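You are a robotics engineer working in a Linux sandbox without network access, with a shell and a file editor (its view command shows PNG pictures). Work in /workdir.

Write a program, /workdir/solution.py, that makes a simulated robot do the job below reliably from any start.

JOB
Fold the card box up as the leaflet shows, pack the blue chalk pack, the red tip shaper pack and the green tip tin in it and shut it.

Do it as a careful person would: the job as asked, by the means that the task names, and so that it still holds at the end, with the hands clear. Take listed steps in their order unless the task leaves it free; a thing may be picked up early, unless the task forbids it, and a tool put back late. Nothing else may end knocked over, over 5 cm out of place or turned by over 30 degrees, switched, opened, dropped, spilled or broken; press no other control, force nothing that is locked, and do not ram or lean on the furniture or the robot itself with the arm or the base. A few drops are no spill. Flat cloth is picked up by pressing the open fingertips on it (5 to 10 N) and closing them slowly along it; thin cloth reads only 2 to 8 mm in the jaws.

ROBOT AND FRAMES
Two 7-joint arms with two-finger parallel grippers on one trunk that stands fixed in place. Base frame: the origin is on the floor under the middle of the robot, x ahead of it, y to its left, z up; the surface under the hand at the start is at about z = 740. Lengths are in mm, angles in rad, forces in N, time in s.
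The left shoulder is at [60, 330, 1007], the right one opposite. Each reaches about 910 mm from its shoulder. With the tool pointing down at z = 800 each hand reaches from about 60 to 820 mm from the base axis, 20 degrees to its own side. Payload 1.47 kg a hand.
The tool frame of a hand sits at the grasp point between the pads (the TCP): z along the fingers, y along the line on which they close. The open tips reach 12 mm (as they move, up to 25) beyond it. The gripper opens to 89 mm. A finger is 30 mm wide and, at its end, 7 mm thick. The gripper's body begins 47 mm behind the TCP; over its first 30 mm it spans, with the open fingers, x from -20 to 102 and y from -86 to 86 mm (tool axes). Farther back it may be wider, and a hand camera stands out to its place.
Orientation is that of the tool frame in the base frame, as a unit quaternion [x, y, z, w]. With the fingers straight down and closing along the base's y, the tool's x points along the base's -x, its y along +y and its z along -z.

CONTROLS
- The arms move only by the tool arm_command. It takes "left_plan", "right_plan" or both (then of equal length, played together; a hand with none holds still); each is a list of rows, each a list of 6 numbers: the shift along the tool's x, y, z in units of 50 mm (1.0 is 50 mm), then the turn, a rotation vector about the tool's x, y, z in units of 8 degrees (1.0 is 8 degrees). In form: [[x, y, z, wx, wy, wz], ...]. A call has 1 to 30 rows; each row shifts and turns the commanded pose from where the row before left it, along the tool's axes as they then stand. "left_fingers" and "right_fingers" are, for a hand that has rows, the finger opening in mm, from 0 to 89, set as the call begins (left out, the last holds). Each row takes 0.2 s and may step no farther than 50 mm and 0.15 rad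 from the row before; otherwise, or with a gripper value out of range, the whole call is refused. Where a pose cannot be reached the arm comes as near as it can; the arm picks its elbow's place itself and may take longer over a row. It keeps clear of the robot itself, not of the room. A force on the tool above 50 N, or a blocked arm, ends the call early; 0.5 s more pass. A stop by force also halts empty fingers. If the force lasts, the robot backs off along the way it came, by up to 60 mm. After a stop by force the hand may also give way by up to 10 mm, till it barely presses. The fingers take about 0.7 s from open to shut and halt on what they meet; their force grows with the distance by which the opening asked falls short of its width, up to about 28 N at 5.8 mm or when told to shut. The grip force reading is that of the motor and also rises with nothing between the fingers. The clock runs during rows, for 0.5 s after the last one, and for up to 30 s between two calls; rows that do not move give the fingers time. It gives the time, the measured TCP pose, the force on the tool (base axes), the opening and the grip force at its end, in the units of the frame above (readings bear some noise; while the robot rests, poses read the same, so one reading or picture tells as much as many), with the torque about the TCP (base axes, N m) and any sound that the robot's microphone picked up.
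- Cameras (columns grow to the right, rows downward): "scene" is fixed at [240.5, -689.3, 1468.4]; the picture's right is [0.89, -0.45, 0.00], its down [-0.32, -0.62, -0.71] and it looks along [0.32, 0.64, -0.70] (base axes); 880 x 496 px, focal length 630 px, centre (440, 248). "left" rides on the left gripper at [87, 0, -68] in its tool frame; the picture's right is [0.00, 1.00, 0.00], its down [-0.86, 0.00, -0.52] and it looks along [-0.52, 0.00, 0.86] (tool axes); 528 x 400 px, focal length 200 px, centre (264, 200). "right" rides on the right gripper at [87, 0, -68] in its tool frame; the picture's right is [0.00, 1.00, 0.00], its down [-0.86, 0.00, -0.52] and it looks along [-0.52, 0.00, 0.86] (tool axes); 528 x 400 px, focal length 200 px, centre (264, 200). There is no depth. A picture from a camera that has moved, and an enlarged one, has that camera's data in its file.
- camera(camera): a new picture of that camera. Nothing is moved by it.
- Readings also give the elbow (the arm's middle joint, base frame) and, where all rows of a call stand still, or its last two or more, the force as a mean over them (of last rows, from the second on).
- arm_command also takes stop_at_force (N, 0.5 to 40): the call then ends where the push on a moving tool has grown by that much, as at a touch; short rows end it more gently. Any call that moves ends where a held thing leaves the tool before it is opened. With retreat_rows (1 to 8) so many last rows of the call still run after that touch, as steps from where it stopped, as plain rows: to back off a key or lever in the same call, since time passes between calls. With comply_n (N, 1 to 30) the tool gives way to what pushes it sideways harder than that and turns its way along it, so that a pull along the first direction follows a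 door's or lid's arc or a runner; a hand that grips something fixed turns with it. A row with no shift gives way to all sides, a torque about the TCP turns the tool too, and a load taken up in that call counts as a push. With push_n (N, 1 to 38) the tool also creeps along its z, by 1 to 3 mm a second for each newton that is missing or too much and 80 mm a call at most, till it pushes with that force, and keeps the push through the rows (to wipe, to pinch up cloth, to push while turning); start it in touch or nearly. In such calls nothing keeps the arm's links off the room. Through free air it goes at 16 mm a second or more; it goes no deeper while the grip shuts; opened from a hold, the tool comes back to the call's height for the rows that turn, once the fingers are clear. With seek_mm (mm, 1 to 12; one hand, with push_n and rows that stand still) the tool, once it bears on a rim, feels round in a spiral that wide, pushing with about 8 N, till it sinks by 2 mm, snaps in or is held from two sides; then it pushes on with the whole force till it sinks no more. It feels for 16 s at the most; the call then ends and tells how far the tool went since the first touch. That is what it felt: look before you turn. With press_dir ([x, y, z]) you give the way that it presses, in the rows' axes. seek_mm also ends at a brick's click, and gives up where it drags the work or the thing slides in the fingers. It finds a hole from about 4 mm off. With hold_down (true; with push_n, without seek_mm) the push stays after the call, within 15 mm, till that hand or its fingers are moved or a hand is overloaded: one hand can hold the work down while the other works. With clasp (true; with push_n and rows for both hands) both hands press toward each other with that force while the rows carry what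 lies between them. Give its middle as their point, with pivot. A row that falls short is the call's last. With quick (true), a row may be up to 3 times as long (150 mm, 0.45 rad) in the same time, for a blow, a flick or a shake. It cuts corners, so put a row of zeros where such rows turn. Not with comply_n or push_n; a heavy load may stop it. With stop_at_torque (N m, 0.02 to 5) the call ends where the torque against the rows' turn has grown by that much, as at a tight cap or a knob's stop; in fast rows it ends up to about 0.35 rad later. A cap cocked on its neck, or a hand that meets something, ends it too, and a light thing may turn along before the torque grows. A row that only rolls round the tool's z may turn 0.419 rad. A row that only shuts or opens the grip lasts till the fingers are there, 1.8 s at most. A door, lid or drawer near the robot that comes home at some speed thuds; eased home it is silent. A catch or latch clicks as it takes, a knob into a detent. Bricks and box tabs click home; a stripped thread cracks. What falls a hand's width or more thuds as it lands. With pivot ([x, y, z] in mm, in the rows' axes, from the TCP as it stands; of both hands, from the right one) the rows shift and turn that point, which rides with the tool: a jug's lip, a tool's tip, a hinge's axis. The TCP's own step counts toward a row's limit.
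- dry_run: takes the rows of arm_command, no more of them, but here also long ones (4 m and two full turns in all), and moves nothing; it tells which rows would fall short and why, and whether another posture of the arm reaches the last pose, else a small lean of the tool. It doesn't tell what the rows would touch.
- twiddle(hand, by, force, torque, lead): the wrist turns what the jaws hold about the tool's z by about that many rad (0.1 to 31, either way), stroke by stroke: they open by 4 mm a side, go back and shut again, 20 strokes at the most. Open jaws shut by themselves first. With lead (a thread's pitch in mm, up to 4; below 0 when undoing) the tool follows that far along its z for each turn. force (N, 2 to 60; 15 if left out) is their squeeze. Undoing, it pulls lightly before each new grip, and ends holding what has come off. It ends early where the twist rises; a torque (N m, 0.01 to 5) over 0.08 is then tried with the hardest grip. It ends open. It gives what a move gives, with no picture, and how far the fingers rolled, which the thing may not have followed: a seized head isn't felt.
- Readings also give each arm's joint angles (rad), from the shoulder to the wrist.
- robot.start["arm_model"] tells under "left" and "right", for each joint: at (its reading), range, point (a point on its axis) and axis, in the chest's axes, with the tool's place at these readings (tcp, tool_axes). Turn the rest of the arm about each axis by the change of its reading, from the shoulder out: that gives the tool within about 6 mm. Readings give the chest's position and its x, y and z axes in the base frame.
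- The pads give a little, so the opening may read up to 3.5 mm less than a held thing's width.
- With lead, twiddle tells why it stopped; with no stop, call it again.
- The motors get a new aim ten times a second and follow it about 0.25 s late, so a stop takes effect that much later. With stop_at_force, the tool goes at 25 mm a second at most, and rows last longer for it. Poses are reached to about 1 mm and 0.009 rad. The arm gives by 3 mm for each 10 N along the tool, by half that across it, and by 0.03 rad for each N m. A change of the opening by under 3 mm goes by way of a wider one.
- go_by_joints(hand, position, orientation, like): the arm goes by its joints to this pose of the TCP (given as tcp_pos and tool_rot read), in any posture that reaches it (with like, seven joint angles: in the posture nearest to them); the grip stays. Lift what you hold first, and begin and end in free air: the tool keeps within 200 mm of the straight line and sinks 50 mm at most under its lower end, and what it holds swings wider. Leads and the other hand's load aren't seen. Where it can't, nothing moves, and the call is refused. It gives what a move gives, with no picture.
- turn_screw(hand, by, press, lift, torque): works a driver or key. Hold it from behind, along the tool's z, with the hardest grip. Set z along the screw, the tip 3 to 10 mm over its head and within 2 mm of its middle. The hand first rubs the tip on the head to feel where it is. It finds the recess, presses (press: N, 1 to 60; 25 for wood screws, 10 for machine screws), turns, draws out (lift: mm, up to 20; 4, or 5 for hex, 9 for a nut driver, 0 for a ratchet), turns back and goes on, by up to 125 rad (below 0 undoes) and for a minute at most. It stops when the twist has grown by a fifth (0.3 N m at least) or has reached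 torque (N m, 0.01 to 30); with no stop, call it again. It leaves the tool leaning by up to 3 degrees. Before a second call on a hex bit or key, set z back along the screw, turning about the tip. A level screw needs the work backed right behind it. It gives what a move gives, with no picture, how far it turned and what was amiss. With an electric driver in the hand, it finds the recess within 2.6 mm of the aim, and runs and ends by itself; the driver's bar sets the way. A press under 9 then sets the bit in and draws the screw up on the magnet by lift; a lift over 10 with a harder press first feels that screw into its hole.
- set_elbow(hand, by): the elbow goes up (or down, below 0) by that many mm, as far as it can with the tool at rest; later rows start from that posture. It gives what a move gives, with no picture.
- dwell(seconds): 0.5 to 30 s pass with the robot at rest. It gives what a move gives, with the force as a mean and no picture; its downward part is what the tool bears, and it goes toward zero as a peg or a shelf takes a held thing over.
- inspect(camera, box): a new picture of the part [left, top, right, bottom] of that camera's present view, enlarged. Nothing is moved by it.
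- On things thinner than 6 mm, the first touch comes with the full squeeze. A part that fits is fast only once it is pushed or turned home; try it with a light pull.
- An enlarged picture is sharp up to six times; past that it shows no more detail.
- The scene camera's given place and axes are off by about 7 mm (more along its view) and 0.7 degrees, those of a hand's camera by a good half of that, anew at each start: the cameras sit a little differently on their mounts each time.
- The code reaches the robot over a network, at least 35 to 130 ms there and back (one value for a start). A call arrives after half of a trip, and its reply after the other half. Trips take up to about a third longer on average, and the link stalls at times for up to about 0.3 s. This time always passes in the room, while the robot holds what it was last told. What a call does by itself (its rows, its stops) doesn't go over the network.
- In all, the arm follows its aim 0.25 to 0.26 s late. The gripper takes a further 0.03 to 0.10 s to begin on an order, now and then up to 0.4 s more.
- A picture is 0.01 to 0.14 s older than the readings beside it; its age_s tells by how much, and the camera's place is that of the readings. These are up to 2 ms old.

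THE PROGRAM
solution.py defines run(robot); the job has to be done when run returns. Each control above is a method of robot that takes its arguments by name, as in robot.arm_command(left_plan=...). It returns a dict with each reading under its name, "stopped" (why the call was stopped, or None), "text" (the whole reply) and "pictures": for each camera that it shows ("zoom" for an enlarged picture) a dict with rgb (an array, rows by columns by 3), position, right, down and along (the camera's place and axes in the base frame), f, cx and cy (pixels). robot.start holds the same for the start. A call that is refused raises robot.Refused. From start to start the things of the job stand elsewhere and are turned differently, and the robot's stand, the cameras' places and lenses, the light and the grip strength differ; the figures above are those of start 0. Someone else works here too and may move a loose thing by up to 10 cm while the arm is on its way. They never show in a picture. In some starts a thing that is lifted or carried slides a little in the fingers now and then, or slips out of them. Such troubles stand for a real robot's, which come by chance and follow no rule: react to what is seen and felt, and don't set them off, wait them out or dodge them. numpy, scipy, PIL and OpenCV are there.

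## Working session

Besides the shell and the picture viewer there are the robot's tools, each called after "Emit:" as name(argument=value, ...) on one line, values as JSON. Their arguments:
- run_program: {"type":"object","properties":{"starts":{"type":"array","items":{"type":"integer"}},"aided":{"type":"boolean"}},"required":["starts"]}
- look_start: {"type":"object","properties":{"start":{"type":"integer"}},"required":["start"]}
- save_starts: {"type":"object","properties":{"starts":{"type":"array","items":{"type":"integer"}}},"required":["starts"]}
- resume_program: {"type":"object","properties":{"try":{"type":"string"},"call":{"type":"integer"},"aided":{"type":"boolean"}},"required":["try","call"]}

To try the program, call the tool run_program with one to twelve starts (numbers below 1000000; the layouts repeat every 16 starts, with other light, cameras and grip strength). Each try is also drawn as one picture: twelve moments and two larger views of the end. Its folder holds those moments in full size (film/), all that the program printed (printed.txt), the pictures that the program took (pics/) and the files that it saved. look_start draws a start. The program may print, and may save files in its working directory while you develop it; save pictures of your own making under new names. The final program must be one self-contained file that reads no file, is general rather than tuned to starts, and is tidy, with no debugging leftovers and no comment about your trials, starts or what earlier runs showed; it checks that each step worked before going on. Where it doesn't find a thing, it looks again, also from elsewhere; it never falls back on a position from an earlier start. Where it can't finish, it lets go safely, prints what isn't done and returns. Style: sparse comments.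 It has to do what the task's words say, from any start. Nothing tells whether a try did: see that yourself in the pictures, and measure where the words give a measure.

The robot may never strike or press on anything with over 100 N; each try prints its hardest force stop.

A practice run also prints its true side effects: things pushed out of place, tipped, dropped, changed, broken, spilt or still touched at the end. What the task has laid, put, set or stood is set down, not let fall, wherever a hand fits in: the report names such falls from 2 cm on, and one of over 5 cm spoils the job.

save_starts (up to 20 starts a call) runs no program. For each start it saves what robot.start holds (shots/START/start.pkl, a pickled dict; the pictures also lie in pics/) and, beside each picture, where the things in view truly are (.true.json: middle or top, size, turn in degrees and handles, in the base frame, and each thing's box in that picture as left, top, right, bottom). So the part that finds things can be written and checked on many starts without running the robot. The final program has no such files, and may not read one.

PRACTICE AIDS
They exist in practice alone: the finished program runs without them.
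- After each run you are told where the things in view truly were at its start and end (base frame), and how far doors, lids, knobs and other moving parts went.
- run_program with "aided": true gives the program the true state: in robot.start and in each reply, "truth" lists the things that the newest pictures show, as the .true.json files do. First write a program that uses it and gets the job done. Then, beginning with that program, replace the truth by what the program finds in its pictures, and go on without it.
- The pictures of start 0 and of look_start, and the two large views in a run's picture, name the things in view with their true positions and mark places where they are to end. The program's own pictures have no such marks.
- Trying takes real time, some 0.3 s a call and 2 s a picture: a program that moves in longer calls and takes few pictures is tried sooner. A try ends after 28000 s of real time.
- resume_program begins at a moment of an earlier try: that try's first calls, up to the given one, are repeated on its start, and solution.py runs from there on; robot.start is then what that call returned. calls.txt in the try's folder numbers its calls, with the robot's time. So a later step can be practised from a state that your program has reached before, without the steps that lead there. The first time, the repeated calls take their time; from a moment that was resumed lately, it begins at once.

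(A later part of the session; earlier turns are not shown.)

View /workdir/view/t.png

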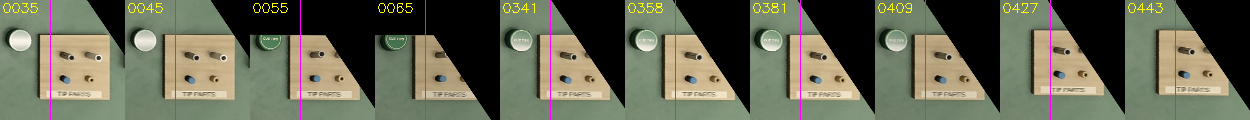

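```bash
cd /workdir; ls; wc -l src/*.py; cat build.py
```

```text
build.py
dev
pics
runs
shots
solution.py
src
start0
view
  206 src/a_arms.py
  371 src/b_sight.py
  129 src/c_room.py
  169 src/d_things.py
  269 src/e_folds.py
  218 src/f_job.py
 1362 total
"""build.py final | dev [cheat] [save] [last=N] [ck=path] [x=extra.py]"""
import sys,glob,zlib,base64
a=sys.argv[1:];src=''.join(open(f).read() for f in sorted(glob.glob('/workdir/src/[a-z]_*.py')))
if a[0]=='dev':
    o=dict(x.split('=') for x in a if '=' in x)
    import pickle
    st=base64.b64encode(zlib.compress(pickle.dumps([open(f,'rb').read() for f in o['ck'].split(',')]),9)).decode() if 'ck' in o else ''
    src+=f"\nCHEAT={'cheat' in a}\nSAVE={'save' in a}\nLAST={o.get('last',99)}\nSTATE={st!r}\n"+open('/workdir/dev/spy.py').read()
    if 'x' in o: src+=open(o['x']).read()
compile(src,'solution.py','exec')
open('/workdir/solution.py','w').write(src);print(len(src.split('\n')),'lines')
```

```bash
cd /workdir; cat src/a_arms.py src/b_sight.py
```

```text
"""Fold the card box as its leaflet shows, pack the three things and shut the lid.

Places are (u, v, z) in mm: u to the right, v ahead, z above the table. Folding moves are written in the
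box's own frame: its origin under the middle of the base, v toward the lid. Angles are in degrees.
"""
import re

import cv2
import numpy as np
from scipy.optimize import least_squares
from scipy.spatial.transform import Rotation as Rot

RIGHT, LEFT = 1, -1
HAND = {RIGHT: "right", LEFT: "left"}
U, V, Z = np.eye(3)
TO_BASE = Rot.from_euler("z", -90, degrees=True)
TABLE_TOP = np.array([0.0, 0.0, 740.0])
EASY_JOINTS = [0.3, 0.0, 0.0, 2.25, 0.0, 0.92, 0.3]
ARM_REACH, WRIST = 700, 267


class Failed(Exception):
    """A step could not be done."""


def vec(*values):
    return np.array(values, float)


def sin(deg):
    return np.sin(np.radians(deg))


def cos(deg):
    return np.cos(np.radians(deg))


def wrap(deg, period=360):
    return (deg + period / 2) % period - period / 2


def turn(axis, deg):
    return Rot.from_rotvec(np.radians(deg) * np.asarray(axis, float))


def tool(camera, lean=None, deg=0):
    """Fingers down with the camera on the given side, then the wrist leaned over toward `lean`."""
    rot = Rot.from_matrix(np.stack([camera, np.cross(-Z, camera), -Z], 1))
    if lean is None:
        return rot
    axis = np.cross(Z, lean)
    return turn(axis / np.linalg.norm(axis), deg) * rot


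def tip(opening=0):
    """The middle between the fingertips, in tool axes."""
    return vec(0, 0, np.sqrt(55 ** 2 - (opening / 2 - 9) ** 2) - 30.04)


def pad(rot, side, opening):
    """The end of the pad of the finger that is on the given side."""
    return tip(opening) + V * np.sign(rot.apply(V) @ side) * opening / 2


def at(place, rot, point=None):
    """The tool pose that puts a point of the tool (the shut tips if none is given) at a place."""
    return np.asarray(place, float) - rot.apply(tip() if point is None else point), rot


class Frame:
    def __init__(self, origin=(0, 0, 0), rot=Rot.identity()):
        self.origin, self.rot = np.asarray(origin, float), rot

    @classmethod
    def flat(cls, state):
        return cls((state["u"], state["v"], 0), turn(Z, state["yaw"]))

    def out(self, pose):
        return self.origin + self.rot.apply(pose[0]), self.rot * pose[1]

    def into(self, pose):
        return self.rot.inv().apply(pose[0] - self.origin), self.rot.inv() * pose[1]


BASE = Frame(TABLE_TOP, TO_BASE)


class Arms:
    """Moves the hands along ways that are given in the present frame."""

    def __init__(self, robot):
        self.robot = robot
        self.reading = robot.start
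        self.frame = Frame()
        self.aim = {h: self.measured(h) for h in HAND}
        self.clicks = 0

    def read(self, h, name):
        return self.reading[f"{HAND[h]}_{name}"]

    def measured(self, h):
        return BASE.into((np.array(self.read(h, "tcp_pos")), Rot.from_quat(self.read(h, "tool_rot"))))

    def pose(self, h):
        return self.frame.into(self.measured(h))

    def force(self, h):
        return (TO_BASE * self.frame.rot).inv().apply(self.read(h, "ft_force"))

    def opening(self, h):
        return self.read(h, "grip_width")

    def wait(self, seconds):
        self.reading = self.robot.dwell(seconds=seconds)

    def rows(self, start, poses):
        rows = []
        for pose in poses:
            shift, rot = Frame(*start).into(pose)
            rows.append([float(x) for x in (*shift / 50, *rot.as_rotvec(degrees=True) / 8)])
            start = pose
        return rows

    def track(self, ways, starts, step, swivel):
        """Cut the ways into rows that the hands play together."""
        legs = max(map(len, ways.values()))
        ways = {h: [starts[h]] + way + way[-1:] * (legs - len(way)) for h, way in ways.items()}
        track = {h: way[:1] for h, way in ways.items()}
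        for leg in range(legs):
            moves = {h: Frame(*way[leg]).into(way[leg + 1]) for h, way in ways.items()}
            n = int(max(max(np.linalg.norm(p) / step, r.magnitude() / swivel) for p, r in moves.values()) + 0.999) or 1
            for h, (shift, rot) in moves.items():
                start, roll = Frame(*ways[h][leg]), rot.as_rotvec()
                track[h] += [start.out((shift * k / n, Rot.from_rotvec(roll * k / n))) for k in range(1, n + 1)]
        return track

    def go(self, ways, fingers=None, step=40, swivel=0.13, loaded=False, carrying=False, **options):
        """Play one way per hand and return why it stopped, if it did.

        A loaded move goes on from the commanded pose, so that the arm's give doesn't pile up as force.
        """
        ways = {h: [self.frame.out(p) for p in (way if isinstance(way, list) else [way])] for h, way in ways.items()}
        track = self.track(ways, {h: self.aim[h] if loaded else self.measured(h) for h in ways}, step, swivel)
        grips = {f"{HAND[h]}_fingers": float(w) for h, w in (fingers or {}).items()}
        while len(next(iter(track.values()))) > 1:
            plans = {f"{HAND[h]}_plan": self.rows(poses[0], poses[1:31]) for h, poses in track.items()}
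            self.reading = self.robot.arm_command(**plans, **grips, **options)
            self.clicks += "".join(re.findall(r"heard: .*", self.reading["text"])).count("click")
            stopped = self.reading["stopped"]
            if not stopped:
                track = {h: poses[min(30, len(poses) - 1):] for h, poses in track.items()}
                continue
            self.aim = {h: self.measured(h) for h in HAND}
            if carrying or "held thing left" not in stopped:
                return stopped
            row = max(int(re.search(r"row (\d+)", stopped).group(1)), 1)
            track = self.track({h: poses[row:] or poses[-1:] for h, poses in track.items()}, self.aim, step, swivel)
        for h in ways:
            self.aim[h] = self.measured(h) if "push_n" in options else track[h][-1]
        return None

    def reach(self, ways, fingers=None, **options):
        """A move through free air, which has to arrive."""
        goals = {h: way[-1] if isinstance(way, list) else way for h, way in ways.items()}
        for _ in range(3):
            if self.go(ways, fingers, **options):
                break
            if all(np.linalg.norm(self.pose(h)[0] - goal[0]) < 2.5 for h, goal in goals.items()):
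                return
            ways = goals
        if any(np.linalg.norm(self.pose(h)[0] - goal[0]) > 8 for h, goal in goals.items()):
            raise Failed("a hand could not get to its place")

    def grip(self, h, opening):
        self.go({h: [self.frame.into(self.aim[h])] * 4}, {h: opening}, loaded=True)

    def push(self, ways, newtons, along=-Z, **options):
        h = next(iter(ways))
        direction = [float(x) for x in self.pose(h)[1].inv().apply(along)]
        return self.go(ways, push_n=newtons, press_dir=direction, **options)

    def swing(self, h, pose, legs=8):
        """A way to a pose on which the wrist rolls within its range."""
        def heading(rot):
            x = (self.frame.rot * rot).apply(U)
            return ((np.degrees(np.arctan2(-x[0], x[1])) * h + 140) % 360 - 140) * h

        (p0, r0), (p1, r1) = self.pose(h), pose
        roll = heading(r1) - heading(r0)
        rest = ((turn(Z, roll) * r0).inv() * r1).as_rotvec()
        return [(p0 + (p1 - p0) * k, turn(Z, roll * k) * r0 * Rot.from_rotvec(rest * k))
                for k in np.linspace(0, 1, legs + 1)[1:]]

    def ease(self, h):
        """Unwind the arm's joints without moving the hand."""
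        if np.abs(np.subtract(self.read(h, "joint angles"), EASY_JOINTS))[[0, 2, 4]].max() > 0.6:
            try:
                self.reading = self.robot.go_by_joints(hand=HAND[h], position=self.read(h, "tcp_pos"),
                                                       orientation=self.read(h, "tool_rot"), like=EASY_JOINTS)
            except self.robot.Refused:
                return
            self.aim[h] = self.measured(h)

    def reaches(self, h, pose):
        place, rot = self.frame.out(pose)
        return np.linalg.norm(place - rot.apply(Z) * WRIST - vec(330 * h, 60, 267)) < ARM_REACH


def mirrored(half):
    return half + [(-u, v) for u, v in reversed(half)]


def box_panels():
    """Name: (parent, a point of the crease, the way from the crease into the panel, outline) on the flat blank."""
    panels = {
        "base": (None, None, None, mirrored([(86.5, -66.5), (86.5, 66.5)])),
        "front": ("base", (0, -66.5), -V, mirrored([(87.5, -109.7), (87.5, -66.5)])),
        "top": ("front", (0, -109.7), -V, mirrored([(83, -116.3), (83, -109.7)])),
        "inner": ("top", (0, -116.3), -V, mirrored([(80.5, -156), (83, -116.3)])),
        "back": ("base", (0, 66.5), V, mirrored([(87.5, 66.5), (87.5, 109.7)])),
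        "lid": ("back", (0, 109.7), V, mirrored([(82, 109.7), (82, 232.7)])),
        "flap": ("lid", (0, 232.7), V, mirrored([(77, 232.7), (66, 268)])),
    }
    for h, name in HAND.items():
        for part, parent, crease, way, outline in (
                ("side", "base", (86.5, 0), U * h, [(86.5, -63.3), (129.7, -63.3), (129.7, 63.3), (86.5, 63.3)]),
                ("front ear", name + " side", (0, -63.3), -V,
                 [(89.3, -63.3), (128.2, -63.3), (128.2, -98), (118.5, -118), (89.3, -118)]),
                ("back ear", name + " side", (0, 63.3), V,
                 [(89.3, 63.3), (128.2, 63.3), (128.2, 94), (118.5, 113), (89.3, 113)]),
                ("tab", "inner", (0, -156), -V, [(31, -159), (64, -159), (64, -156), (31, -156)]),
                ("wing", "lid", (82, 0), U * h,
                 [(82, 115), (90, 117), (100, 125), (110, 140), (118, 155), (118, 213), (82, 227)])):
            panels[f"{name} {part}"] = (parent, (crease[0] * h, crease[1]), way, [(u * h, v) for u, v in outline])
    return panels


PANELS = box_panels()
FLAT = {name: 0.0 for name in PANELS if name != "base"}
MIDDLE = vec(0, 55, 0)
THINGS = {"red tip shaper pack": (72, 34, 20), "blue chalk pack": (54, 28, 25), "green tip tin": (45, 45, 19)}
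RED, BLUE, TIN = THINGS


def prism(outline, low, high):
    return np.array([(u, v, z) for z in (low, high) for u, v in outline], float)


SLABS = {name: prism(panel[3], 0, 3) for name, panel in PANELS.items()}


def spin(axis, deg):
    return cv2.Rodrigues(np.radians(deg) * np.asarray(axis, float))[0]


def box_solids(state):
    """The corners of each panel for a place of the box and an angle of each crease."""
    placed = {"base": (spin(Z, state["yaw"]), vec(state["u"], state["v"], 0))}
    for name, (parent, crease, way, _) in PANELS.items():
        if parent:
            rot, shift = placed[parent]
            hinge, fold = vec(*crease, 1.5), spin((way[1], -way[0], 0), state[name])
            placed[name] = rot @ fold, shift + rot @ (hinge - fold @ hinge)
    return [SLABS[name] @ rot.T + shift for name, (rot, shift) in placed.items()]


def thing_solids(state):
    length, width, height = state["size"]
    if state["round"]:
        outline = [(length / 2 * cos(a), width / 2 * sin(a)) for a in range(0, 360, 20)]
    else:
        outline = mirrored([(length / 2, -width / 2), (length / 2, width / 2)])
    return [prism(outline, 0, height) @ spin(Z, state["yaw"]).T + vec(state["u"], state["v"], state["z"])]


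def gripper_solids(opening):
    """Blocks that cover the gripper, in tool axes."""
    def block(x, y0, y1, z0, z1):
        return prism([(-x, y0), (x, y0), (x, y1), (-x, y1)], z0, z1)

    half, end = opening / 2, tip(opening)[2]
    solids = [block(42, -66, 66, -70, -40)]
    for s in (1, -1):
        solids += [block(19, s * (half - 4), s * (half + 18), end - 50, end + 4),
                   block(22, s * (half * 0.5 - 4), s * (half + 44), -50, end - 38)]
    return solids


class View:
    """A picture, its camera and what each pixel's colour says."""

    def __init__(self, name, picture, fix, cast=None, hand=None):
        self.name, self.fix = name, fix
        self.origin = TO_BASE.inv().apply(picture["position"] - TABLE_TOP)
        self.axes = TO_BASE.inv().apply(np.array([picture[k] for k in ("right", "down", "along")]))
        self.f, self.centre = picture["f"], vec(picture["cx"], picture["cy"]) - 0.5
        rgb = cv2.GaussianBlur(np.asarray(picture["rgb"], np.float32), (0, 0), 0.8) + 6
        self.light = np.log(rgb.mean(2))
        self.open = np.ones(rgb.shape[:2], bool)
        if hand:
            pose, opening = hand
            solids = [Frame(*pose).rot.apply(s) + pose[0] for s in gripper_solids(opening)]
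            self.open = self.shadow(solids) == 0
        red, blue = np.log(rgb[..., 0] / rgb[..., 1]), np.log(rgb[..., 2] / rgb[..., 1])
        if cast is None:
            bright = self.light > np.percentile(self.light, 40)
            tan = bright & (red > 0.07) & (red < 0.24) & (blue < -0.16) & (blue > -0.36)
            cast = vec(np.median(red[tan]) - 0.13, np.median(blue[tan]) + 0.24) if tan.sum() > 3000 else vec(0, 0)
        self.cast = cast
        self.red, self.blue = red - np.float32(cast[0]), blue - np.float32(cast[1])
        self.tan = rgb @ np.float32([np.exp(-cast[0]), -0.55, -0.45 * np.exp(-cast[1])])
        self.hues = {RED: self.red + self.blue * 0.8 > 0.13,
                     BLUE: (self.blue > 0.04) & (self.blue - self.red > 0.2),
                     TIN: (self.red + self.blue * 0.5 < -0.42) & (self.blue < -0.15)}
        self.card = (0.75 * self.red - 0.65 * self.blue > 0.16) & (self.tan > 12) & (self.red > 0) & ~self.hues[RED]
        self.table = (self.red < -0.06) & (self.blue < -0.05) & ~self.hues[TIN]
        usual = np.median(self.light[self.table]) if self.table.any() else np.inf
        self.pale = (self.light > usual + 0.25) & ~self.card & ~self.table
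        self.glare = (self.light > usual + 0.25) & (np.abs(self.red + 0.06) < 0.08) & (np.abs(self.blue + 0.06) < 0.075)
        packs = cv2.dilate((self.hues[RED] | self.hues[BLUE] | self.hues[TIN]).astype(np.uint8), np.ones((5, 5))) > 0
        self.clear = self.open & ~packs

    def project(self, points, fix=None):
        fix = self.fix if fix is None else fix
        seen = (points - self.origin) @ (cv2.Rodrigues(np.radians(fix[3:]))[0] @ self.axes).T + fix[:3]
        return self.centre + self.f * seen[..., :2] / np.maximum(seen[..., 2:], 5)

    def shadow(self, solids, scale=1.0):
        """The pixels that the solids cover."""
        mask = np.zeros([int(n * scale) for n in self.light.shape], np.uint8)
        for solid in solids:
            corners = np.clip((self.project(solid) + 0.5) * scale - 0.5, -2e4, 2e4)
            cv2.fillConvexPoly(mask, cv2.convexHull((corners * 16).astype(np.int32)), 1, shift=4)
        return mask

    def sample(self, image, pixels):
        pixels = pixels.astype(np.float32)
        if not pixels.size:
            return pixels[..., 0]
        return cv2.remap(image.astype(np.float32), pixels[..., 0], pixels[..., 1], cv2.INTER_LINEAR)

    def outline(self, solids):
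        """Points along the solids' common outline, as (solid, corner, corner, share), with outward normals."""
        first = np.cumsum([0] + [len(s) for s in solids])
        pixels = self.project(np.concatenate(solids))
        marks = []
        for k in range(len(solids)):
            hull = first[k] + cv2.convexHull(pixels[first[k]:first[k + 1]].astype(np.float32), returnPoints=False)[:, 0]
            for a, b in zip(hull, np.roll(hull, -1)):
                n = min(int(np.linalg.norm(pixels[b] - pixels[a]) / 3), 60)
                marks += [(a, b, (i + 0.5) / n) for i in range(n)]
        a, b, share = np.array(marks).reshape(-1, 3).T
        a, b, share = a.astype(int), b.astype(int), share[:, None]
        along = pixels[b] - pixels[a]
        normals = along[:, ::-1] * vec(1, -1) / np.linalg.norm(along, axis=1, keepdims=True)
        corners = np.concatenate(solids)
        spots = self.project(corners[a] * (1 - share) + corners[b] * share)
        probes = spots[:, None] + normals[:, None] * vec(-2.5, 1, 2.5, 4)[:, None]
        covered = self.sample(self.shadow(solids, 3), probes * 3 + 1) > 0.5
        keep = covered[:, 0] & ~covered[:, 1:].any(1)
        return a[keep], b[keep], share[keep], spots[keep], normals[keep]

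    def rim(self, solids, reach):
        """Where the card's rim really lies across the solids' outline."""
        a, b, share, spots, normals = self.outline(solids)
        if not len(a):
            return a, b, share, spots, normals, np.zeros(0, bool)
        steps = np.arange(-reach - 3, reach + 3.01, 0.5)
        probes = spots[:, None] + normals[:, None] * steps[:, None]
        seen = self.sample(self.clear, probes)[:, np.abs(steps) <= 4].min(1) > 0.9
        tan = self.sample(self.tan, probes)
        drop = sum(tan[:, 6 - k:len(steps) - 6 - k] - tan[:, 6 + k:len(steps) - 6 + k] for k in range(1, 6)) / 5
        card = self.sample(self.card, probes)
        likely = (1.2 - card[:, 12:]) * (0.2 + card[:, :-12]) * (1 - 0.3 * (steps[6:-6] / reach) ** 2)
        rough = np.argmax(drop * likely, 1)
        near = np.abs(np.arange(drop.shape[1]) - rough[:, None]) <= 3
        best = np.clip(np.argmax(drop * near, 1), 1, drop.shape[1] - 2)
        before, peak, after = (drop[np.arange(len(best)), best + k] for k in (-1, 0, 1))
        offset = steps[6 + best] + 0.25 * np.clip((after - before) / np.maximum(2 * peak - before - after, 1e-4), -2, 2)
        spots = spots + normals * offset[:, None]
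        return a[seen], b[seen], share[seen], spots[seen], normals[seen], peak[seen] > 6


def plan_view(views, score, height, cell=4):
    """The views' scores summed over a level grid, and the grid."""
    grid = np.stack([*np.meshgrid(np.arange(-700, 700, cell), np.arange(0, 1040, cell))], -1).astype(float)
    points = np.dstack([grid, np.full(grid.shape[:2], float(height))])
    total = np.zeros(grid.shape[:2], np.float32)
    for view in views:
        ahead = (points - view.origin) @ view.axes[2] > 50
        total += view.sample(score(view) * view.open, view.project(points)) * ahead
    return total, grid


def find_blank(views):
    """Search the whole table for the flat blank."""
    top, grid = plan_view(views, lambda view: view.card * 1.0 - view.table, 3)
    top, best = np.clip(top, -1, 1), (-np.inf,)
    for yaw in range(-180, 180, 4):
        centre = -turn(Z, yaw).apply(MIDDLE)
        shape = np.zeros((129, 129), np.uint8)
        for solid in box_solids(dict(FLAT, u=centre[0], v=centre[1], yaw=yaw)):
            cv2.fillConvexPoly(shape, cv2.convexHull(np.round(solid[:, :2] / 4 + 64).astype(np.int32)), 1)
        shape = 2.0 * shape - cv2.dilate(shape, np.ones((9, 9)))
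        _, score, _, (col, row) = cv2.minMaxLoc(cv2.filter2D(top, -1, shape, borderType=cv2.BORDER_CONSTANT))
        best = max(best, (score / np.abs(shape).sum(), *(grid[row, col] + centre[:2]), yaw))
    return dict(FLAT, u=best[1], v=best[2], yaw=best[3]) if best[0] > 0.35 else None


def climb(score, state, steps, rounds):
    """Improve the named entries of a state one by one, with ever smaller steps."""
    best = score(state)
    for k in range(rounds):
        for _ in range(6):
            before = best
            for name, step in steps.items():
                for sign in (1, -1):
                    trial = {**state, name: state[name] + sign * step / 2 ** k}
                    value = score(trial)
                    if value > best:
                        state, best = trial, value
                        break
            if best == before:
                break
    return state, best


def fit_rim(views, state, spread, reaches=(8, 4, 2.5), calibrate=False):
    """Fit the box's outline to the card's rim; `spread` names what is free and how far it is trusted.

    Returns the new state and the share of the outline that lies on the rim.
    """
    names, start = list(spread), state
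    fixes = {view.name: view.fix for view in views} if calibrate else {}
    trust = np.concatenate([list(spread.values())] + [[4, 4, 4, 0.5, 0.5, 0.5]] * len(fixes))
    prior = np.concatenate([[start[name] for name in names]] + [np.zeros(6)] * len(fixes))
    x = np.concatenate([prior[:len(names)], *fixes.values()])

    def misses(x):
        corners = np.concatenate(box_solids({**start, **dict(zip(names, x))}))
        fix = dict(zip(fixes, x[len(names):].reshape(-1, 6)))
        return np.concatenate([
            ((view.project(corners[a] * (1 - share) + corners[b] * share, fix.get(view.name)) - spots) * normals).sum(1)[hit]
            for view, (a, b, share, spots, normals, hit) in zip(views, rims)])

    for reach in reaches:
        rims = [view.rim(box_solids(state), reach) for view in views]
        soft = reach / 4

        def residuals(x):
            miss = misses(x) / soft
            return np.concatenate([np.sign(miss) * np.sqrt(np.log1p(miss ** 2)) * 0.5, (x - prior) / trust])

        x = least_squares(residuals, x, x_scale=trust, diff_step=None, max_nfev=12).x
        state = {**start, **dict(zip(names, x))}
        for fix, new in zip(fixes.values(), x[len(names):].reshape(-1, 6)):
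            fix[:] = new
    return state, (np.abs(misses(x)) < 1.2).sum() / max(sum(len(rim[0]) for rim in rims), 60)


def agreement(views, maps, solids, scale=0.5):
    return sum(float((view.shadow(solids, scale) * score).sum()) for view, score in zip(views, maps))


def shrunk(score, scale=0.5):
    return cv2.resize(score.astype(np.float32), None, fx=scale, fy=scale, interpolation=cv2.INTER_AREA)


def edges(views, solid):
    """How well a solid's outline lies on steps of brightness."""
    steps = []
    for view in views:
        *_, spots, normals = view.outline([solid])
        probes = spots[:, None] + normals[:, None] * vec(-1.3, 1.3)[:, None]
        inner, outer = view.sample(view.light, probes).T
        steps.append(np.minimum(np.abs(outer - inner), 0.2)[view.sample(view.open, probes).min(1) > 0.9])
    return np.concatenate(steps + [np.zeros(5)]).mean()


def measure(views, before, expected):
    """The box's state, given what it was before a move and the angles that the move was to leave."""
    maps = [shrunk((2.0 * view.card - 1) * view.clear) for view in views]
    loose = [name for name in expected if name.endswith(("ear", "wing", "flap"))]
    walls = [name for name in FLAT if name in expected and name not in loose + ["top"]
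             or name in ("back", "lid") and before["back"] > 20]

    def score(state):
        return agreement(views, maps, box_solids(state))

    def fit(shifts):
        found = []
        for angles in ({}, expected)[:1 + bool(expected)]:
            state = max((dict(before, u=before["u"] + u, v=before["v"] + v, yaw=before["yaw"] + yaw, **angles)
                         for u, v, yaw in shifts), key=score)
            state, _ = climb(score, state, dict(u=12, v=12, yaw=6), 2)
            found.append(climb(score, state, dict(u=4, v=4, yaw=2, **dict.fromkeys(walls, 12)), 3))
        state, _ = max(found, key=lambda pair: pair[1])
        return fit_rim(views, state, dict(u=20, v=20, yaw=10, **dict.fromkeys(walls, 10)), (4, 2.5))

    state, share = fit([(0, 0, 0)])
    if share < 0.7:
        far = [(u, v, yaw) for u in range(-120, 121, 40) for v in range(-160, 161, 40) for yaw in range(-60, 61, 30)]
        state, share = max((state, share), fit(far), key=lambda pair: pair[1])
    for name in [name for name in loose if expected[name] > 0]:
        k = list(PANELS).index(name)
        state[name] = max(range(-70, 130, 2), key=lambda angle: edges(views, box_solids({**state, name: angle})[k]))
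    return state, share


def find_tin(views, middle, half, allowed, floor):
    """The tin shows as a deep green disc with a pale rim; where it is known to lie, it may be white with glare."""
    def ring(image, radius):
        return np.stack([np.roll(image, (round(radius * sin(a) / cell), round(radius * cos(a) / cell)), (0, 1))
                         for a in range(0, 360, 20)])

    for reach, cell in ((half, 2), (18, 1)):
        grid = np.stack(np.meshgrid(*(np.arange(c - reach - 36, c + reach + 37, cell) for c in middle)), -1)
        points = np.dstack([grid, np.full(grid.shape[:2], floor(*middle) + THINGS[TIN][2])])
        votes = counts = 0
        for view in views:
            pixels = view.project(points)
            light, top, other, seen = (view.sample(image, pixels) for image in (
                view.light, view.hues[TIN] | view.glare & (half < 30), view.glare | view.clear & ~view.card & ~view.table,
                view.open))
            disc = np.minimum(1.6 * np.mean([ring(top, r) for r in (9, 14, 17)], (0, 1)), 1)
            disc = np.maximum(disc - np.maximum(3 * ring(other, 34).mean(0) - 0.3, 0), 0)
            rim = np.clip((ring(light, 20.3) - ring(light, 24.5)) / 0.12, -1, 1) * (ring(light, 27) > 1)
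            seen = ring(seen, 17).mean(0)
            votes = votes + (disc * (0.4 + 0.6 * seen) + np.maximum(rim.mean(0) - 0.15, 0) * np.minimum(4 * disc, 1))
            counts = counts + seen
        counts = np.maximum(counts if cell == 2 else counts[54, 54], 0.75 + 0.2 * len(views))
        inside = allowed(grid) & (np.abs(grid - middle).max(-1) <= reach)
        _, peak, _, (col, row) = cv2.minMaxLoc(cv2.GaussianBlur(votes / counts, (0, 0), 0.8) * inside)
        middle = grid[row, col]
    return dict(u=middle[0], v=middle[1], z=floor(*middle), yaw=0, size=THINGS[TIN], round=True) if peak > 0.65 else None


def find_pack(views, name, allowed, floor):
    """Find a pack where `allowed` says it may be; `floor` gives the height that it lies at."""
    masks = {}
    for view in views:
        hue = view.hues[name].astype(np.uint8)
        glare = view.pale & (cv2.blur(np.float32(hue), (27, 27)) > 0.05)
        masks[view] = cv2.morphologyEx(hue | glare, cv2.MORPH_CLOSE, np.ones((7, 7)))
    votes, grid = plan_view(views, masks.get, 15)
    seen, _ = plan_view(views, lambda view: 1.0, 15)
    votes = cv2.blur(votes / np.maximum(seen, 0.5 + 0.25 * len(views)), (7, 7)) * allowed(grid)
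    _, peak, _, (col, row) = cv2.minMaxLoc(votes)
    if peak < 0.25:
        return None
    u, v = grid[row, col]
    a, b, c = THINGS[name]
    maps = [shrunk((2.0 * masks[view] - 1) * view.open, 1) for view in views]

    def score(state):
        return agreement(views, maps, thing_solids(state), 1)

    found = []
    for size, doubt in ((a, b, c), 1), ((a, c, b), 0.88), ((b, c, a), 0.88):
        starts = [dict(u=u, v=v, z=floor(u, v), yaw=yaw, size=size, round=False) for yaw in range(0, 180, 30)]
        state, value = climb(score, max(starts, key=score), dict(u=8, v=8, yaw=16), 5)
        found.append((value * doubt, state))
    value, state = max(found, key=lambda pair: pair[0])
    return state if value > 0.15 * agreement(views, [view.open for view in views], thing_solids(state), 1) > 0 else None


def find_edge(views):
    """How far ahead the table's near edge lies."""
    u, v = np.meshgrid(np.arange(-450, 450, 6.0), np.arange(120, 640, 1.0))
    points, rise = np.dstack([u, v, 0 * u]), 0
    for view in views:
        pixels = view.project(points)
        table, seen = view.sample(view.table, pixels), view.sample(view.open & ~view.card, pixels)
        rise = rise + ((table[6:] - table[:-6]) * seen[6:] * seen[:-6]).sum(1)
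    k = int(np.argmax(rise))
    near = slice(max(k - 6, 0), k + 7)
    return float(np.average(v[3:-3, 0][near], weights=np.maximum(rise[near], 1e-6))) if rise[k] > 15 else None
```

```bash
cd /workdir; cat src/c_room.py src/d_things.py
```

```text
VIEWPOINTS = [(190, 55, 210), (130, 120, 280), (250, 10, 250)]


class Room(Arms):
    """Looks at the table and keeps track of what lies on it."""

    def __init__(self, robot):
        super().__init__(robot)
        self.fix = {name: np.zeros(6) for name in ("scene", *HAND.values())}
        self.cast = {}
        self.box = self.edge = self.grid = self.table = self.room = None
        self.things = {}

    def seen(self, name, picture):
        hand = next(((self.measured(h), self.opening(h)) for h in HAND if HAND[h] == name), None)
        return View(name, picture, self.fix[name], self.cast.get(name), hand)

    def view(self, name):
        reply = self.robot.camera(camera=name)
        return self.seen(name, reply["pictures"][name])

    def views_from(self, places, cameras):
        """Pictures from both hands, with the wrists rolled as given."""
        self.frame = Frame()
        self.reach({h: self.swing(h, (places[h], tool(cameras[h]))) for h in HAND}, {RIGHT: 0, LEFT: 0})
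        self.wait(0.5)
        return [self.view(name) for name in HAND.values()]

    def survey(self):
        """Find the blank, calibrate the hands' cameras on it, and map the table."""
        first = [self.seen(name, picture) for name, picture in self.robot.start["pictures"].items()]
        box = find_blank(first)
        for ahead in (450, 620):
            box = box or find_blank(self.views_from({h: vec(150 * h, ahead, 230) for h in HAND}, {RIGHT: -V, LEFT: -V}))
        if box is None:
            raise Failed("the blank was not found")
        u, v, _ = Frame.flat(box).out((MIDDLE, tool(V)))[0]
        middle, views = vec(np.clip(u, -80, 80), np.clip(v, 440, 630), 215), []
        for apart, ahead, cameras in ((100, 0, (-V, -V)), (95, 0, (U, -U)), (100, 10, (V, V))):
            views += self.views_from({h: middle + vec(apart * h, ahead, 0) for h in HAND}, dict(zip(HAND, cameras)))
        self.cast = {name: np.median([view.cast for view in views if view.name == name], 0) for name in HAND.values()}
        self.box, share = fit_rim(views, find_blank(views) or box, dict(u=50, v=50, yaw=20), (10, 5, 2.5), True)
        self.edge = find_edge(views)
        if share < 0.6 or self.edge is None:
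            raise Failed("the blank and the table's edge were not made out")
        self.map_table(views + first)

    def map_table(self, views):
        """Find the things. `table` holds how far each cell lies from the table's rim, `room` how far from all else."""
        green, self.grid = plan_view(views, lambda view: view.table, 0)
        free = cv2.morphologyEx(np.uint8((green > 0.9) & (self.grid[..., 1] > self.edge)), cv2.MORPH_OPEN, np.ones((4, 4)))
        _, labels, stats, _ = cv2.connectedComponentsWithStats(free)
        free = np.uint8(np.isin(labels, 1 + np.flatnonzero(stats[1:, cv2.CC_STAT_AREA] > 600)))
        top = cv2.fillConvexPoly(np.zeros_like(free), cv2.convexHull(cv2.findNonZero(free)), 1)
        self.table = cv2.distanceTransform(top, cv2.DIST_L2, 5) * 4
        for name in THINGS:
            self.search(name, [view for view in views if view.name != "scene"])
        ours = self.covered(box_solids(self.box) + [thing_solids(thing)[0] for thing in self.things.values()], 18)
        taken = np.uint8((self.table > 12) & (free == 0) & ~ours)
        self.room = cv2.distanceTransform(1 - cv2.morphologyEx(taken, cv2.MORPH_OPEN, np.ones((4, 4))), cv2.DIST_L2, 5) * 4

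    def cell(self, place):
        index = np.round((np.asarray(place)[..., :2] - self.grid[0, 0]) / 4).astype(int)
        return tuple(np.clip(index[..., 1 - k], 0, self.grid.shape[k] - 1) for k in (0, 1))

    def covered(self, solids, margin=0):
        """The cells of the map that lie under the solids, or within a margin of them."""
        mask = np.ones(self.grid.shape[:2], np.uint8)
        for solid in solids:
            corners = np.round((solid[:, :2] - self.grid[0, 0]) * 4).astype(np.int32)
            cv2.fillConvexPoly(mask, cv2.convexHull(corners), 0, shift=4)
        return cv2.distanceTransform(mask, cv2.DIST_L2, 5) <= margin / 4

    def floor(self, u, v):
        lying = [solid for solid in box_solids(self.box) if solid[:, 2].max() < 8]
        return 3.0 * self.covered(lying)[self.cell((u, v))]

    def spot(self, name, views, near=None):
        """Find a thing in the pictures, near a place or anywhere on the table, and note where it is."""
        def allowed(grid):
            return (self.table[self.cell(grid)] > 12) & (np.linalg.norm(grid - middle, axis=-1) < half)

        thing, middle = None, vec(0, 560) if near is None else vec(*near[:2])
        for half in (480,) if near is None else (24, 150):
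            if name == TIN:
                thing = thing or find_tin(views, middle, half, allowed, self.floor)
            elif half > 30:
                thing = find_pack(views, name, allowed, self.floor)
        if thing:
            self.things[name] = thing
        return thing

    def where(self, name):
        return vec(*(self.things[name][key] for key in "uvz"))

    def search(self, name, views=None):
        """Find a thing anywhere on the table, looking from ever other places."""
        if views and self.spot(name, views):
            return
        for apart, ahead, camera in ((130, 0, V), (280, 60, V), (250, 120, -V), (110, 160, V), (330, 0, -V)):
            places = {h: vec(apart * h, min(self.edge + 90 + ahead, 620), 230) for h in HAND}
            if self.spot(name, self.views_from(places, {RIGHT: camera, LEFT: camera})):
                return
        raise Failed(f"the {name} was not found")

    def rise(self, *hands, height=130):
        self.go({h: (vec(*self.pose(h)[0][:2], max(height, self.pose(h)[0][2])), self.pose(h)[1]) for h in hands})

    def home(self, *hands, place=VIEWPOINTS[0]):
        """Take the hands up beside the box, from where their cameras see it."""
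        self.frame = Frame((np.clip(self.box["u"], -60, 60), np.clip(self.box["v"], 370, 520), 0))
        self.reach({h: self.swing(h, (vec(h, 1, 1) * place, tool(V))) for h in hands}, {h: 0 for h in hands})
        for h in hands:
            self.ease(h)
        self.frame = Frame.flat(self.box)

    def look(self, expected=None):
        """Measure where the box stands and how its creases are bent."""
        for place in VIEWPOINTS:
            self.home(RIGHT, LEFT, place=place)
            self.wait(0.5)
            views = [self.view(name) for name in HAND.values()]
            state, share = measure(views, self.box, expected or {})
            if share > 0.5:
                self.box, self.frame = state, Frame.flat(state)
                return views
        raise Failed("the box was not made out")


SLOTS = {RED: (-24, 26), BLUE: (-30, -23), TIN: (42, 2)}


class Packer(Room):
    """Picks the three things up and sets them down."""

    def footprint(self, name, margin=0):
        return self.covered(thing_solids(self.things[name]), margin)

    def grasp(self, name):
        """The best way to take a thing, as (hand, pose, opening, width, upright)."""
        thing = self.things[name]
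        place = self.where(name)
        others = [s for other in self.things if other != name for s in thing_solids(self.things[other])]
        walls = [s for s in box_solids(self.box) if s[:, 2].max() > 12]
        taken = self.covered(others + walls)
        yaws = range(0, 360, 30) if thing["round"] else thing["yaw"] + np.arange(0, 360, 90)
        found = []
        for yaw in yaws:
            camera = turn(Z, yaw).apply(U)
            width = thing["size"][1 if abs(wrap(yaw - thing["yaw"], 180)) < 45 else 0]
            for spare in (30, 20, 12):
                opening = min(width + spare, 88)
                fingers = [prism([(x, y * s) for x in (-17, 17) for y in (opening / 2, opening / 2 + 11)], 0, 0)
                           @ spin(Z, yaw).T + place for s in (1, -1)]
                clash = (self.covered(fingers) & taken).sum()
                for h in HAND:
                    home = vec(330 * h, 60, 0) - place
                    facing = camera @ home / np.linalg.norm(home)
                    for lean in (0, 12, 24):
                        rot = tool(camera, camera * np.sign(facing or 1), lean)
                        pose = at(place + Z * (4 + 14 * sin(lean)), rot, tip(width))
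                        hand = prism([(x, y) for x in (-45, 110) for y in (-40, 40)], 0, 0) @ spin(Z, yaw).T + place
                        if facing < 0.8 and all(self.reaches(h, (pose[0] + Z * up, rot)) for up in (0, 70)):
                            tall = self.covered([s for s in walls if s[:, 2].max() > 70]) & self.covered([hand])
                            cost = (10 * clash + tall.sum() + width - spare / 4 + 5 * lean + 8 * facing
                                    - 0.2 * h * place[0] + 6 * abs(camera[1]) * thing["round"])
                            found.append((cost, (h, pose, opening, width, lean == 0)))
                            break
        if not found:
            raise Failed(f"the {name} is out of reach")
        return min(found, key=lambda grasp: grasp[0])[1]

    def pick(self, name):
        """Take a thing; returns the hand and the hand's pose in the thing's frame, or None."""
        self.frame = Frame()
        for _ in range(4):
            h, (place, rot), opening, width, _ = self.grasp(name)
            self.rise(RIGHT, LEFT, height=200)
            self.reach({h: self.swing(h, (vec(*place[:2], 200), rot)),
                        -h: self.swing(-h, (vec(-320 * h, 400, 220), tool(V)))}, {h: opening})
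            self.reach({h: (place + Z * 70, rot)})
            if not self.spot(name, [self.view(HAND[h])], self.where(name)):
                self.rise(h, height=200)
                self.search(name)
                continue
            hand, pose, opening, width, _ = self.grasp(name)
            if hand == h and np.linalg.norm(pose[0] - place) < 15 and (pose[1] * rot.inv()).magnitude() < 0.6:
                break
        else:
            return None
        self.reach({h: (pose[0] + Z * 45, pose[1])}, {h: opening})
        if self.go({h: pose}, step=6, stop_at_force=4):
            self.go({h: (self.pose(h)[0] + Z * 4, pose[1])})
        self.grip(h, 0)
        if abs(self.opening(h) + 1 - width) < 5:
            return h, Frame(self.where(name), turn(Z, self.things[name]["yaw"])).into(pose)
        self.release(h, opening)
        return None

    def release(self, h, opening):
        self.aim[h] = self.measured(h)
        self.grip(h, min(opening, 88))
        self.rise(h, height=90)

    def carry(self, name, h, grasp, corners, yaw):
        """Take the held thing by some corners, turning it at the first, and set it down under the last."""
        def holding(place, yaw):
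            return Frame(place, turn(Z, yaw)).out(grasp)

        def lower(place, yaw):
            goal = vec(*place[:2], self.floor(*place[:2]))
            self.go({h: holding(goal - Z * 8, yaw)}, step=4, stop_at_force=3, carrying=True)
            self.things[name] = dict(thing, u=goal[0], v=goal[1], z=goal[2], yaw=yaw)
            return self.pose(h)[0][2] < holding(goal, yaw)[0][2] + 13

        thing, width = self.things[name], self.opening(h)
        start = vec(thing["u"], thing["v"], corners[0][2])
        way = [holding(start, thing["yaw"]), holding(corners[0], thing["yaw"])]
        if not self.go({h: way}, step=25, carrying=True):
            rest = self.swing(h, holding(corners[0], yaw)) + [holding(corner, yaw) for corner in corners[1:]]
            if not self.go({h: rest}, step=25, carrying=True) and not self.go({h: rest[-1]}, carrying=True):
                if not lower(corners[-1], yaw) and self.opening(h) > width - 4:
                    self.go({h: (way + rest)[::-1]}, step=25, carrying=True)
                    lower(start, thing["yaw"])
                self.release(h, width + 9)
                return
        if self.opening(h) > width - 4:
            lower(self.pose(h)[0], thing["yaw"])
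        self.release(h, width + 9)

    def park(self, name, zone):
        """Move a thing to the nearest free place outside a zone."""
        picked = self.pick(name)
        if picked is None:
            return
        h, grasp = picked
        thing = self.things[name]
        others = [s for other in self.things if other != name for s in thing_solids(self.things[other])]
        gap = cv2.distanceTransform(np.uint8(~zone), cv2.DIST_L2, 5) * 4
        stretch = np.linalg.norm(self.grid - (330 * h, 60), axis=-1)
        cost = (np.linalg.norm(self.grid - (thing["u"], thing["v"]), axis=-1) + 1000 * self.covered(others, 62)
                + 300 * np.maximum(thing["size"][0] * 0.56 + 10 - gap, 0) + 8 * np.maximum(85 - self.room, 0)
                + 30 * (np.maximum(48 - self.table, 0) + np.maximum(stretch - 660, 0) + np.maximum(290 - stretch, 0)))
        walls = self.covered([s for s in box_solids(self.box) if s[:, 2].max() > 12], 60)
        goal = vec(*self.grid[np.unravel_index(np.argmin(cost), cost.shape)], 52 if walls[self.cell(self.where(name))] else 31)
        self.carry(name, h, grasp, [goal], thing["yaw"])
        self.rise(h, height=110)
        if not self.spot(name, [self.view(HAND[h])], self.where(name)):
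            self.rise(h, height=200)
            self.search(name)
        self.rise(h, height=200)

    def clear(self, zone):
        """Move whichever of the things lie in a zone out of it; tells whether any was moved."""
        for moves in range(8):
            inside = [name for name in THINGS if (self.footprint(name) & zone).any()]
            if not inside:
                return moves > 0
            self.park(inside[moves % len(inside)], zone)
        raise Failed("the table could not be cleared for folding")

    def packed(self, name):
        """Whether a thing lies at its place in the box, clear of where the lid's wings and flap come down."""
        box = Frame.flat(self.box)
        corners = box.rot.inv().apply(thing_solids(self.things[name])[0] - box.origin)
        return (np.linalg.norm(corners.mean(0)[:2] - SLOTS[name]) < 12
                and np.abs(corners[:, 0]).max() < 72 and corners[:, 1].min() > -50)

    def stow(self, name):
        """Put a thing in at its place; it comes in over a side wall, ahead of the lid's wings."""
        self.frame, box = Frame(), Frame.flat(self.box)
        if not self.grasp(name)[4]:
            return self.park(name, self.covered(box_solids(self.box), 70))
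        picked = self.pick(name)
        if picked:
            h, grasp = picked
            camera = grasp[1].apply(U)
            yaws = vec(0, 180) - np.degrees(np.arctan2(camera[1], camera[0])) * (name == TIN)
            yaw = max(yaws, key=lambda a: turn(Z, a).apply(camera) @ vec(h, -2, 0))
            u = box.rot.inv().apply(self.where(name) - box.origin)[0]
            corners = [(190 * np.sign(u), -15, 31), (140 * np.sign(u), -15, 52)] if abs(u) > 120 else [(0, -15, 52)]
            corners += [(SLOTS[name][0], -15, 52), (*SLOTS[name], 52)]
            self.carry(name, h, grasp, box.origin + box.rot.apply(corners), self.box["yaw"] + yaw)
        self.rise(RIGHT, LEFT, height=200)

    def pack(self):
        for _ in range(12):
            left = [name for name in THINGS if not self.packed(name)]
            if not left:
                return
            self.stow(left[0])
            views = self.look()
            for name in filter(self.packed, THINGS):
                if not self.spot(name, views, self.where(name)):
                    self.search(name)
        raise Failed("not all three things are in the box")
```

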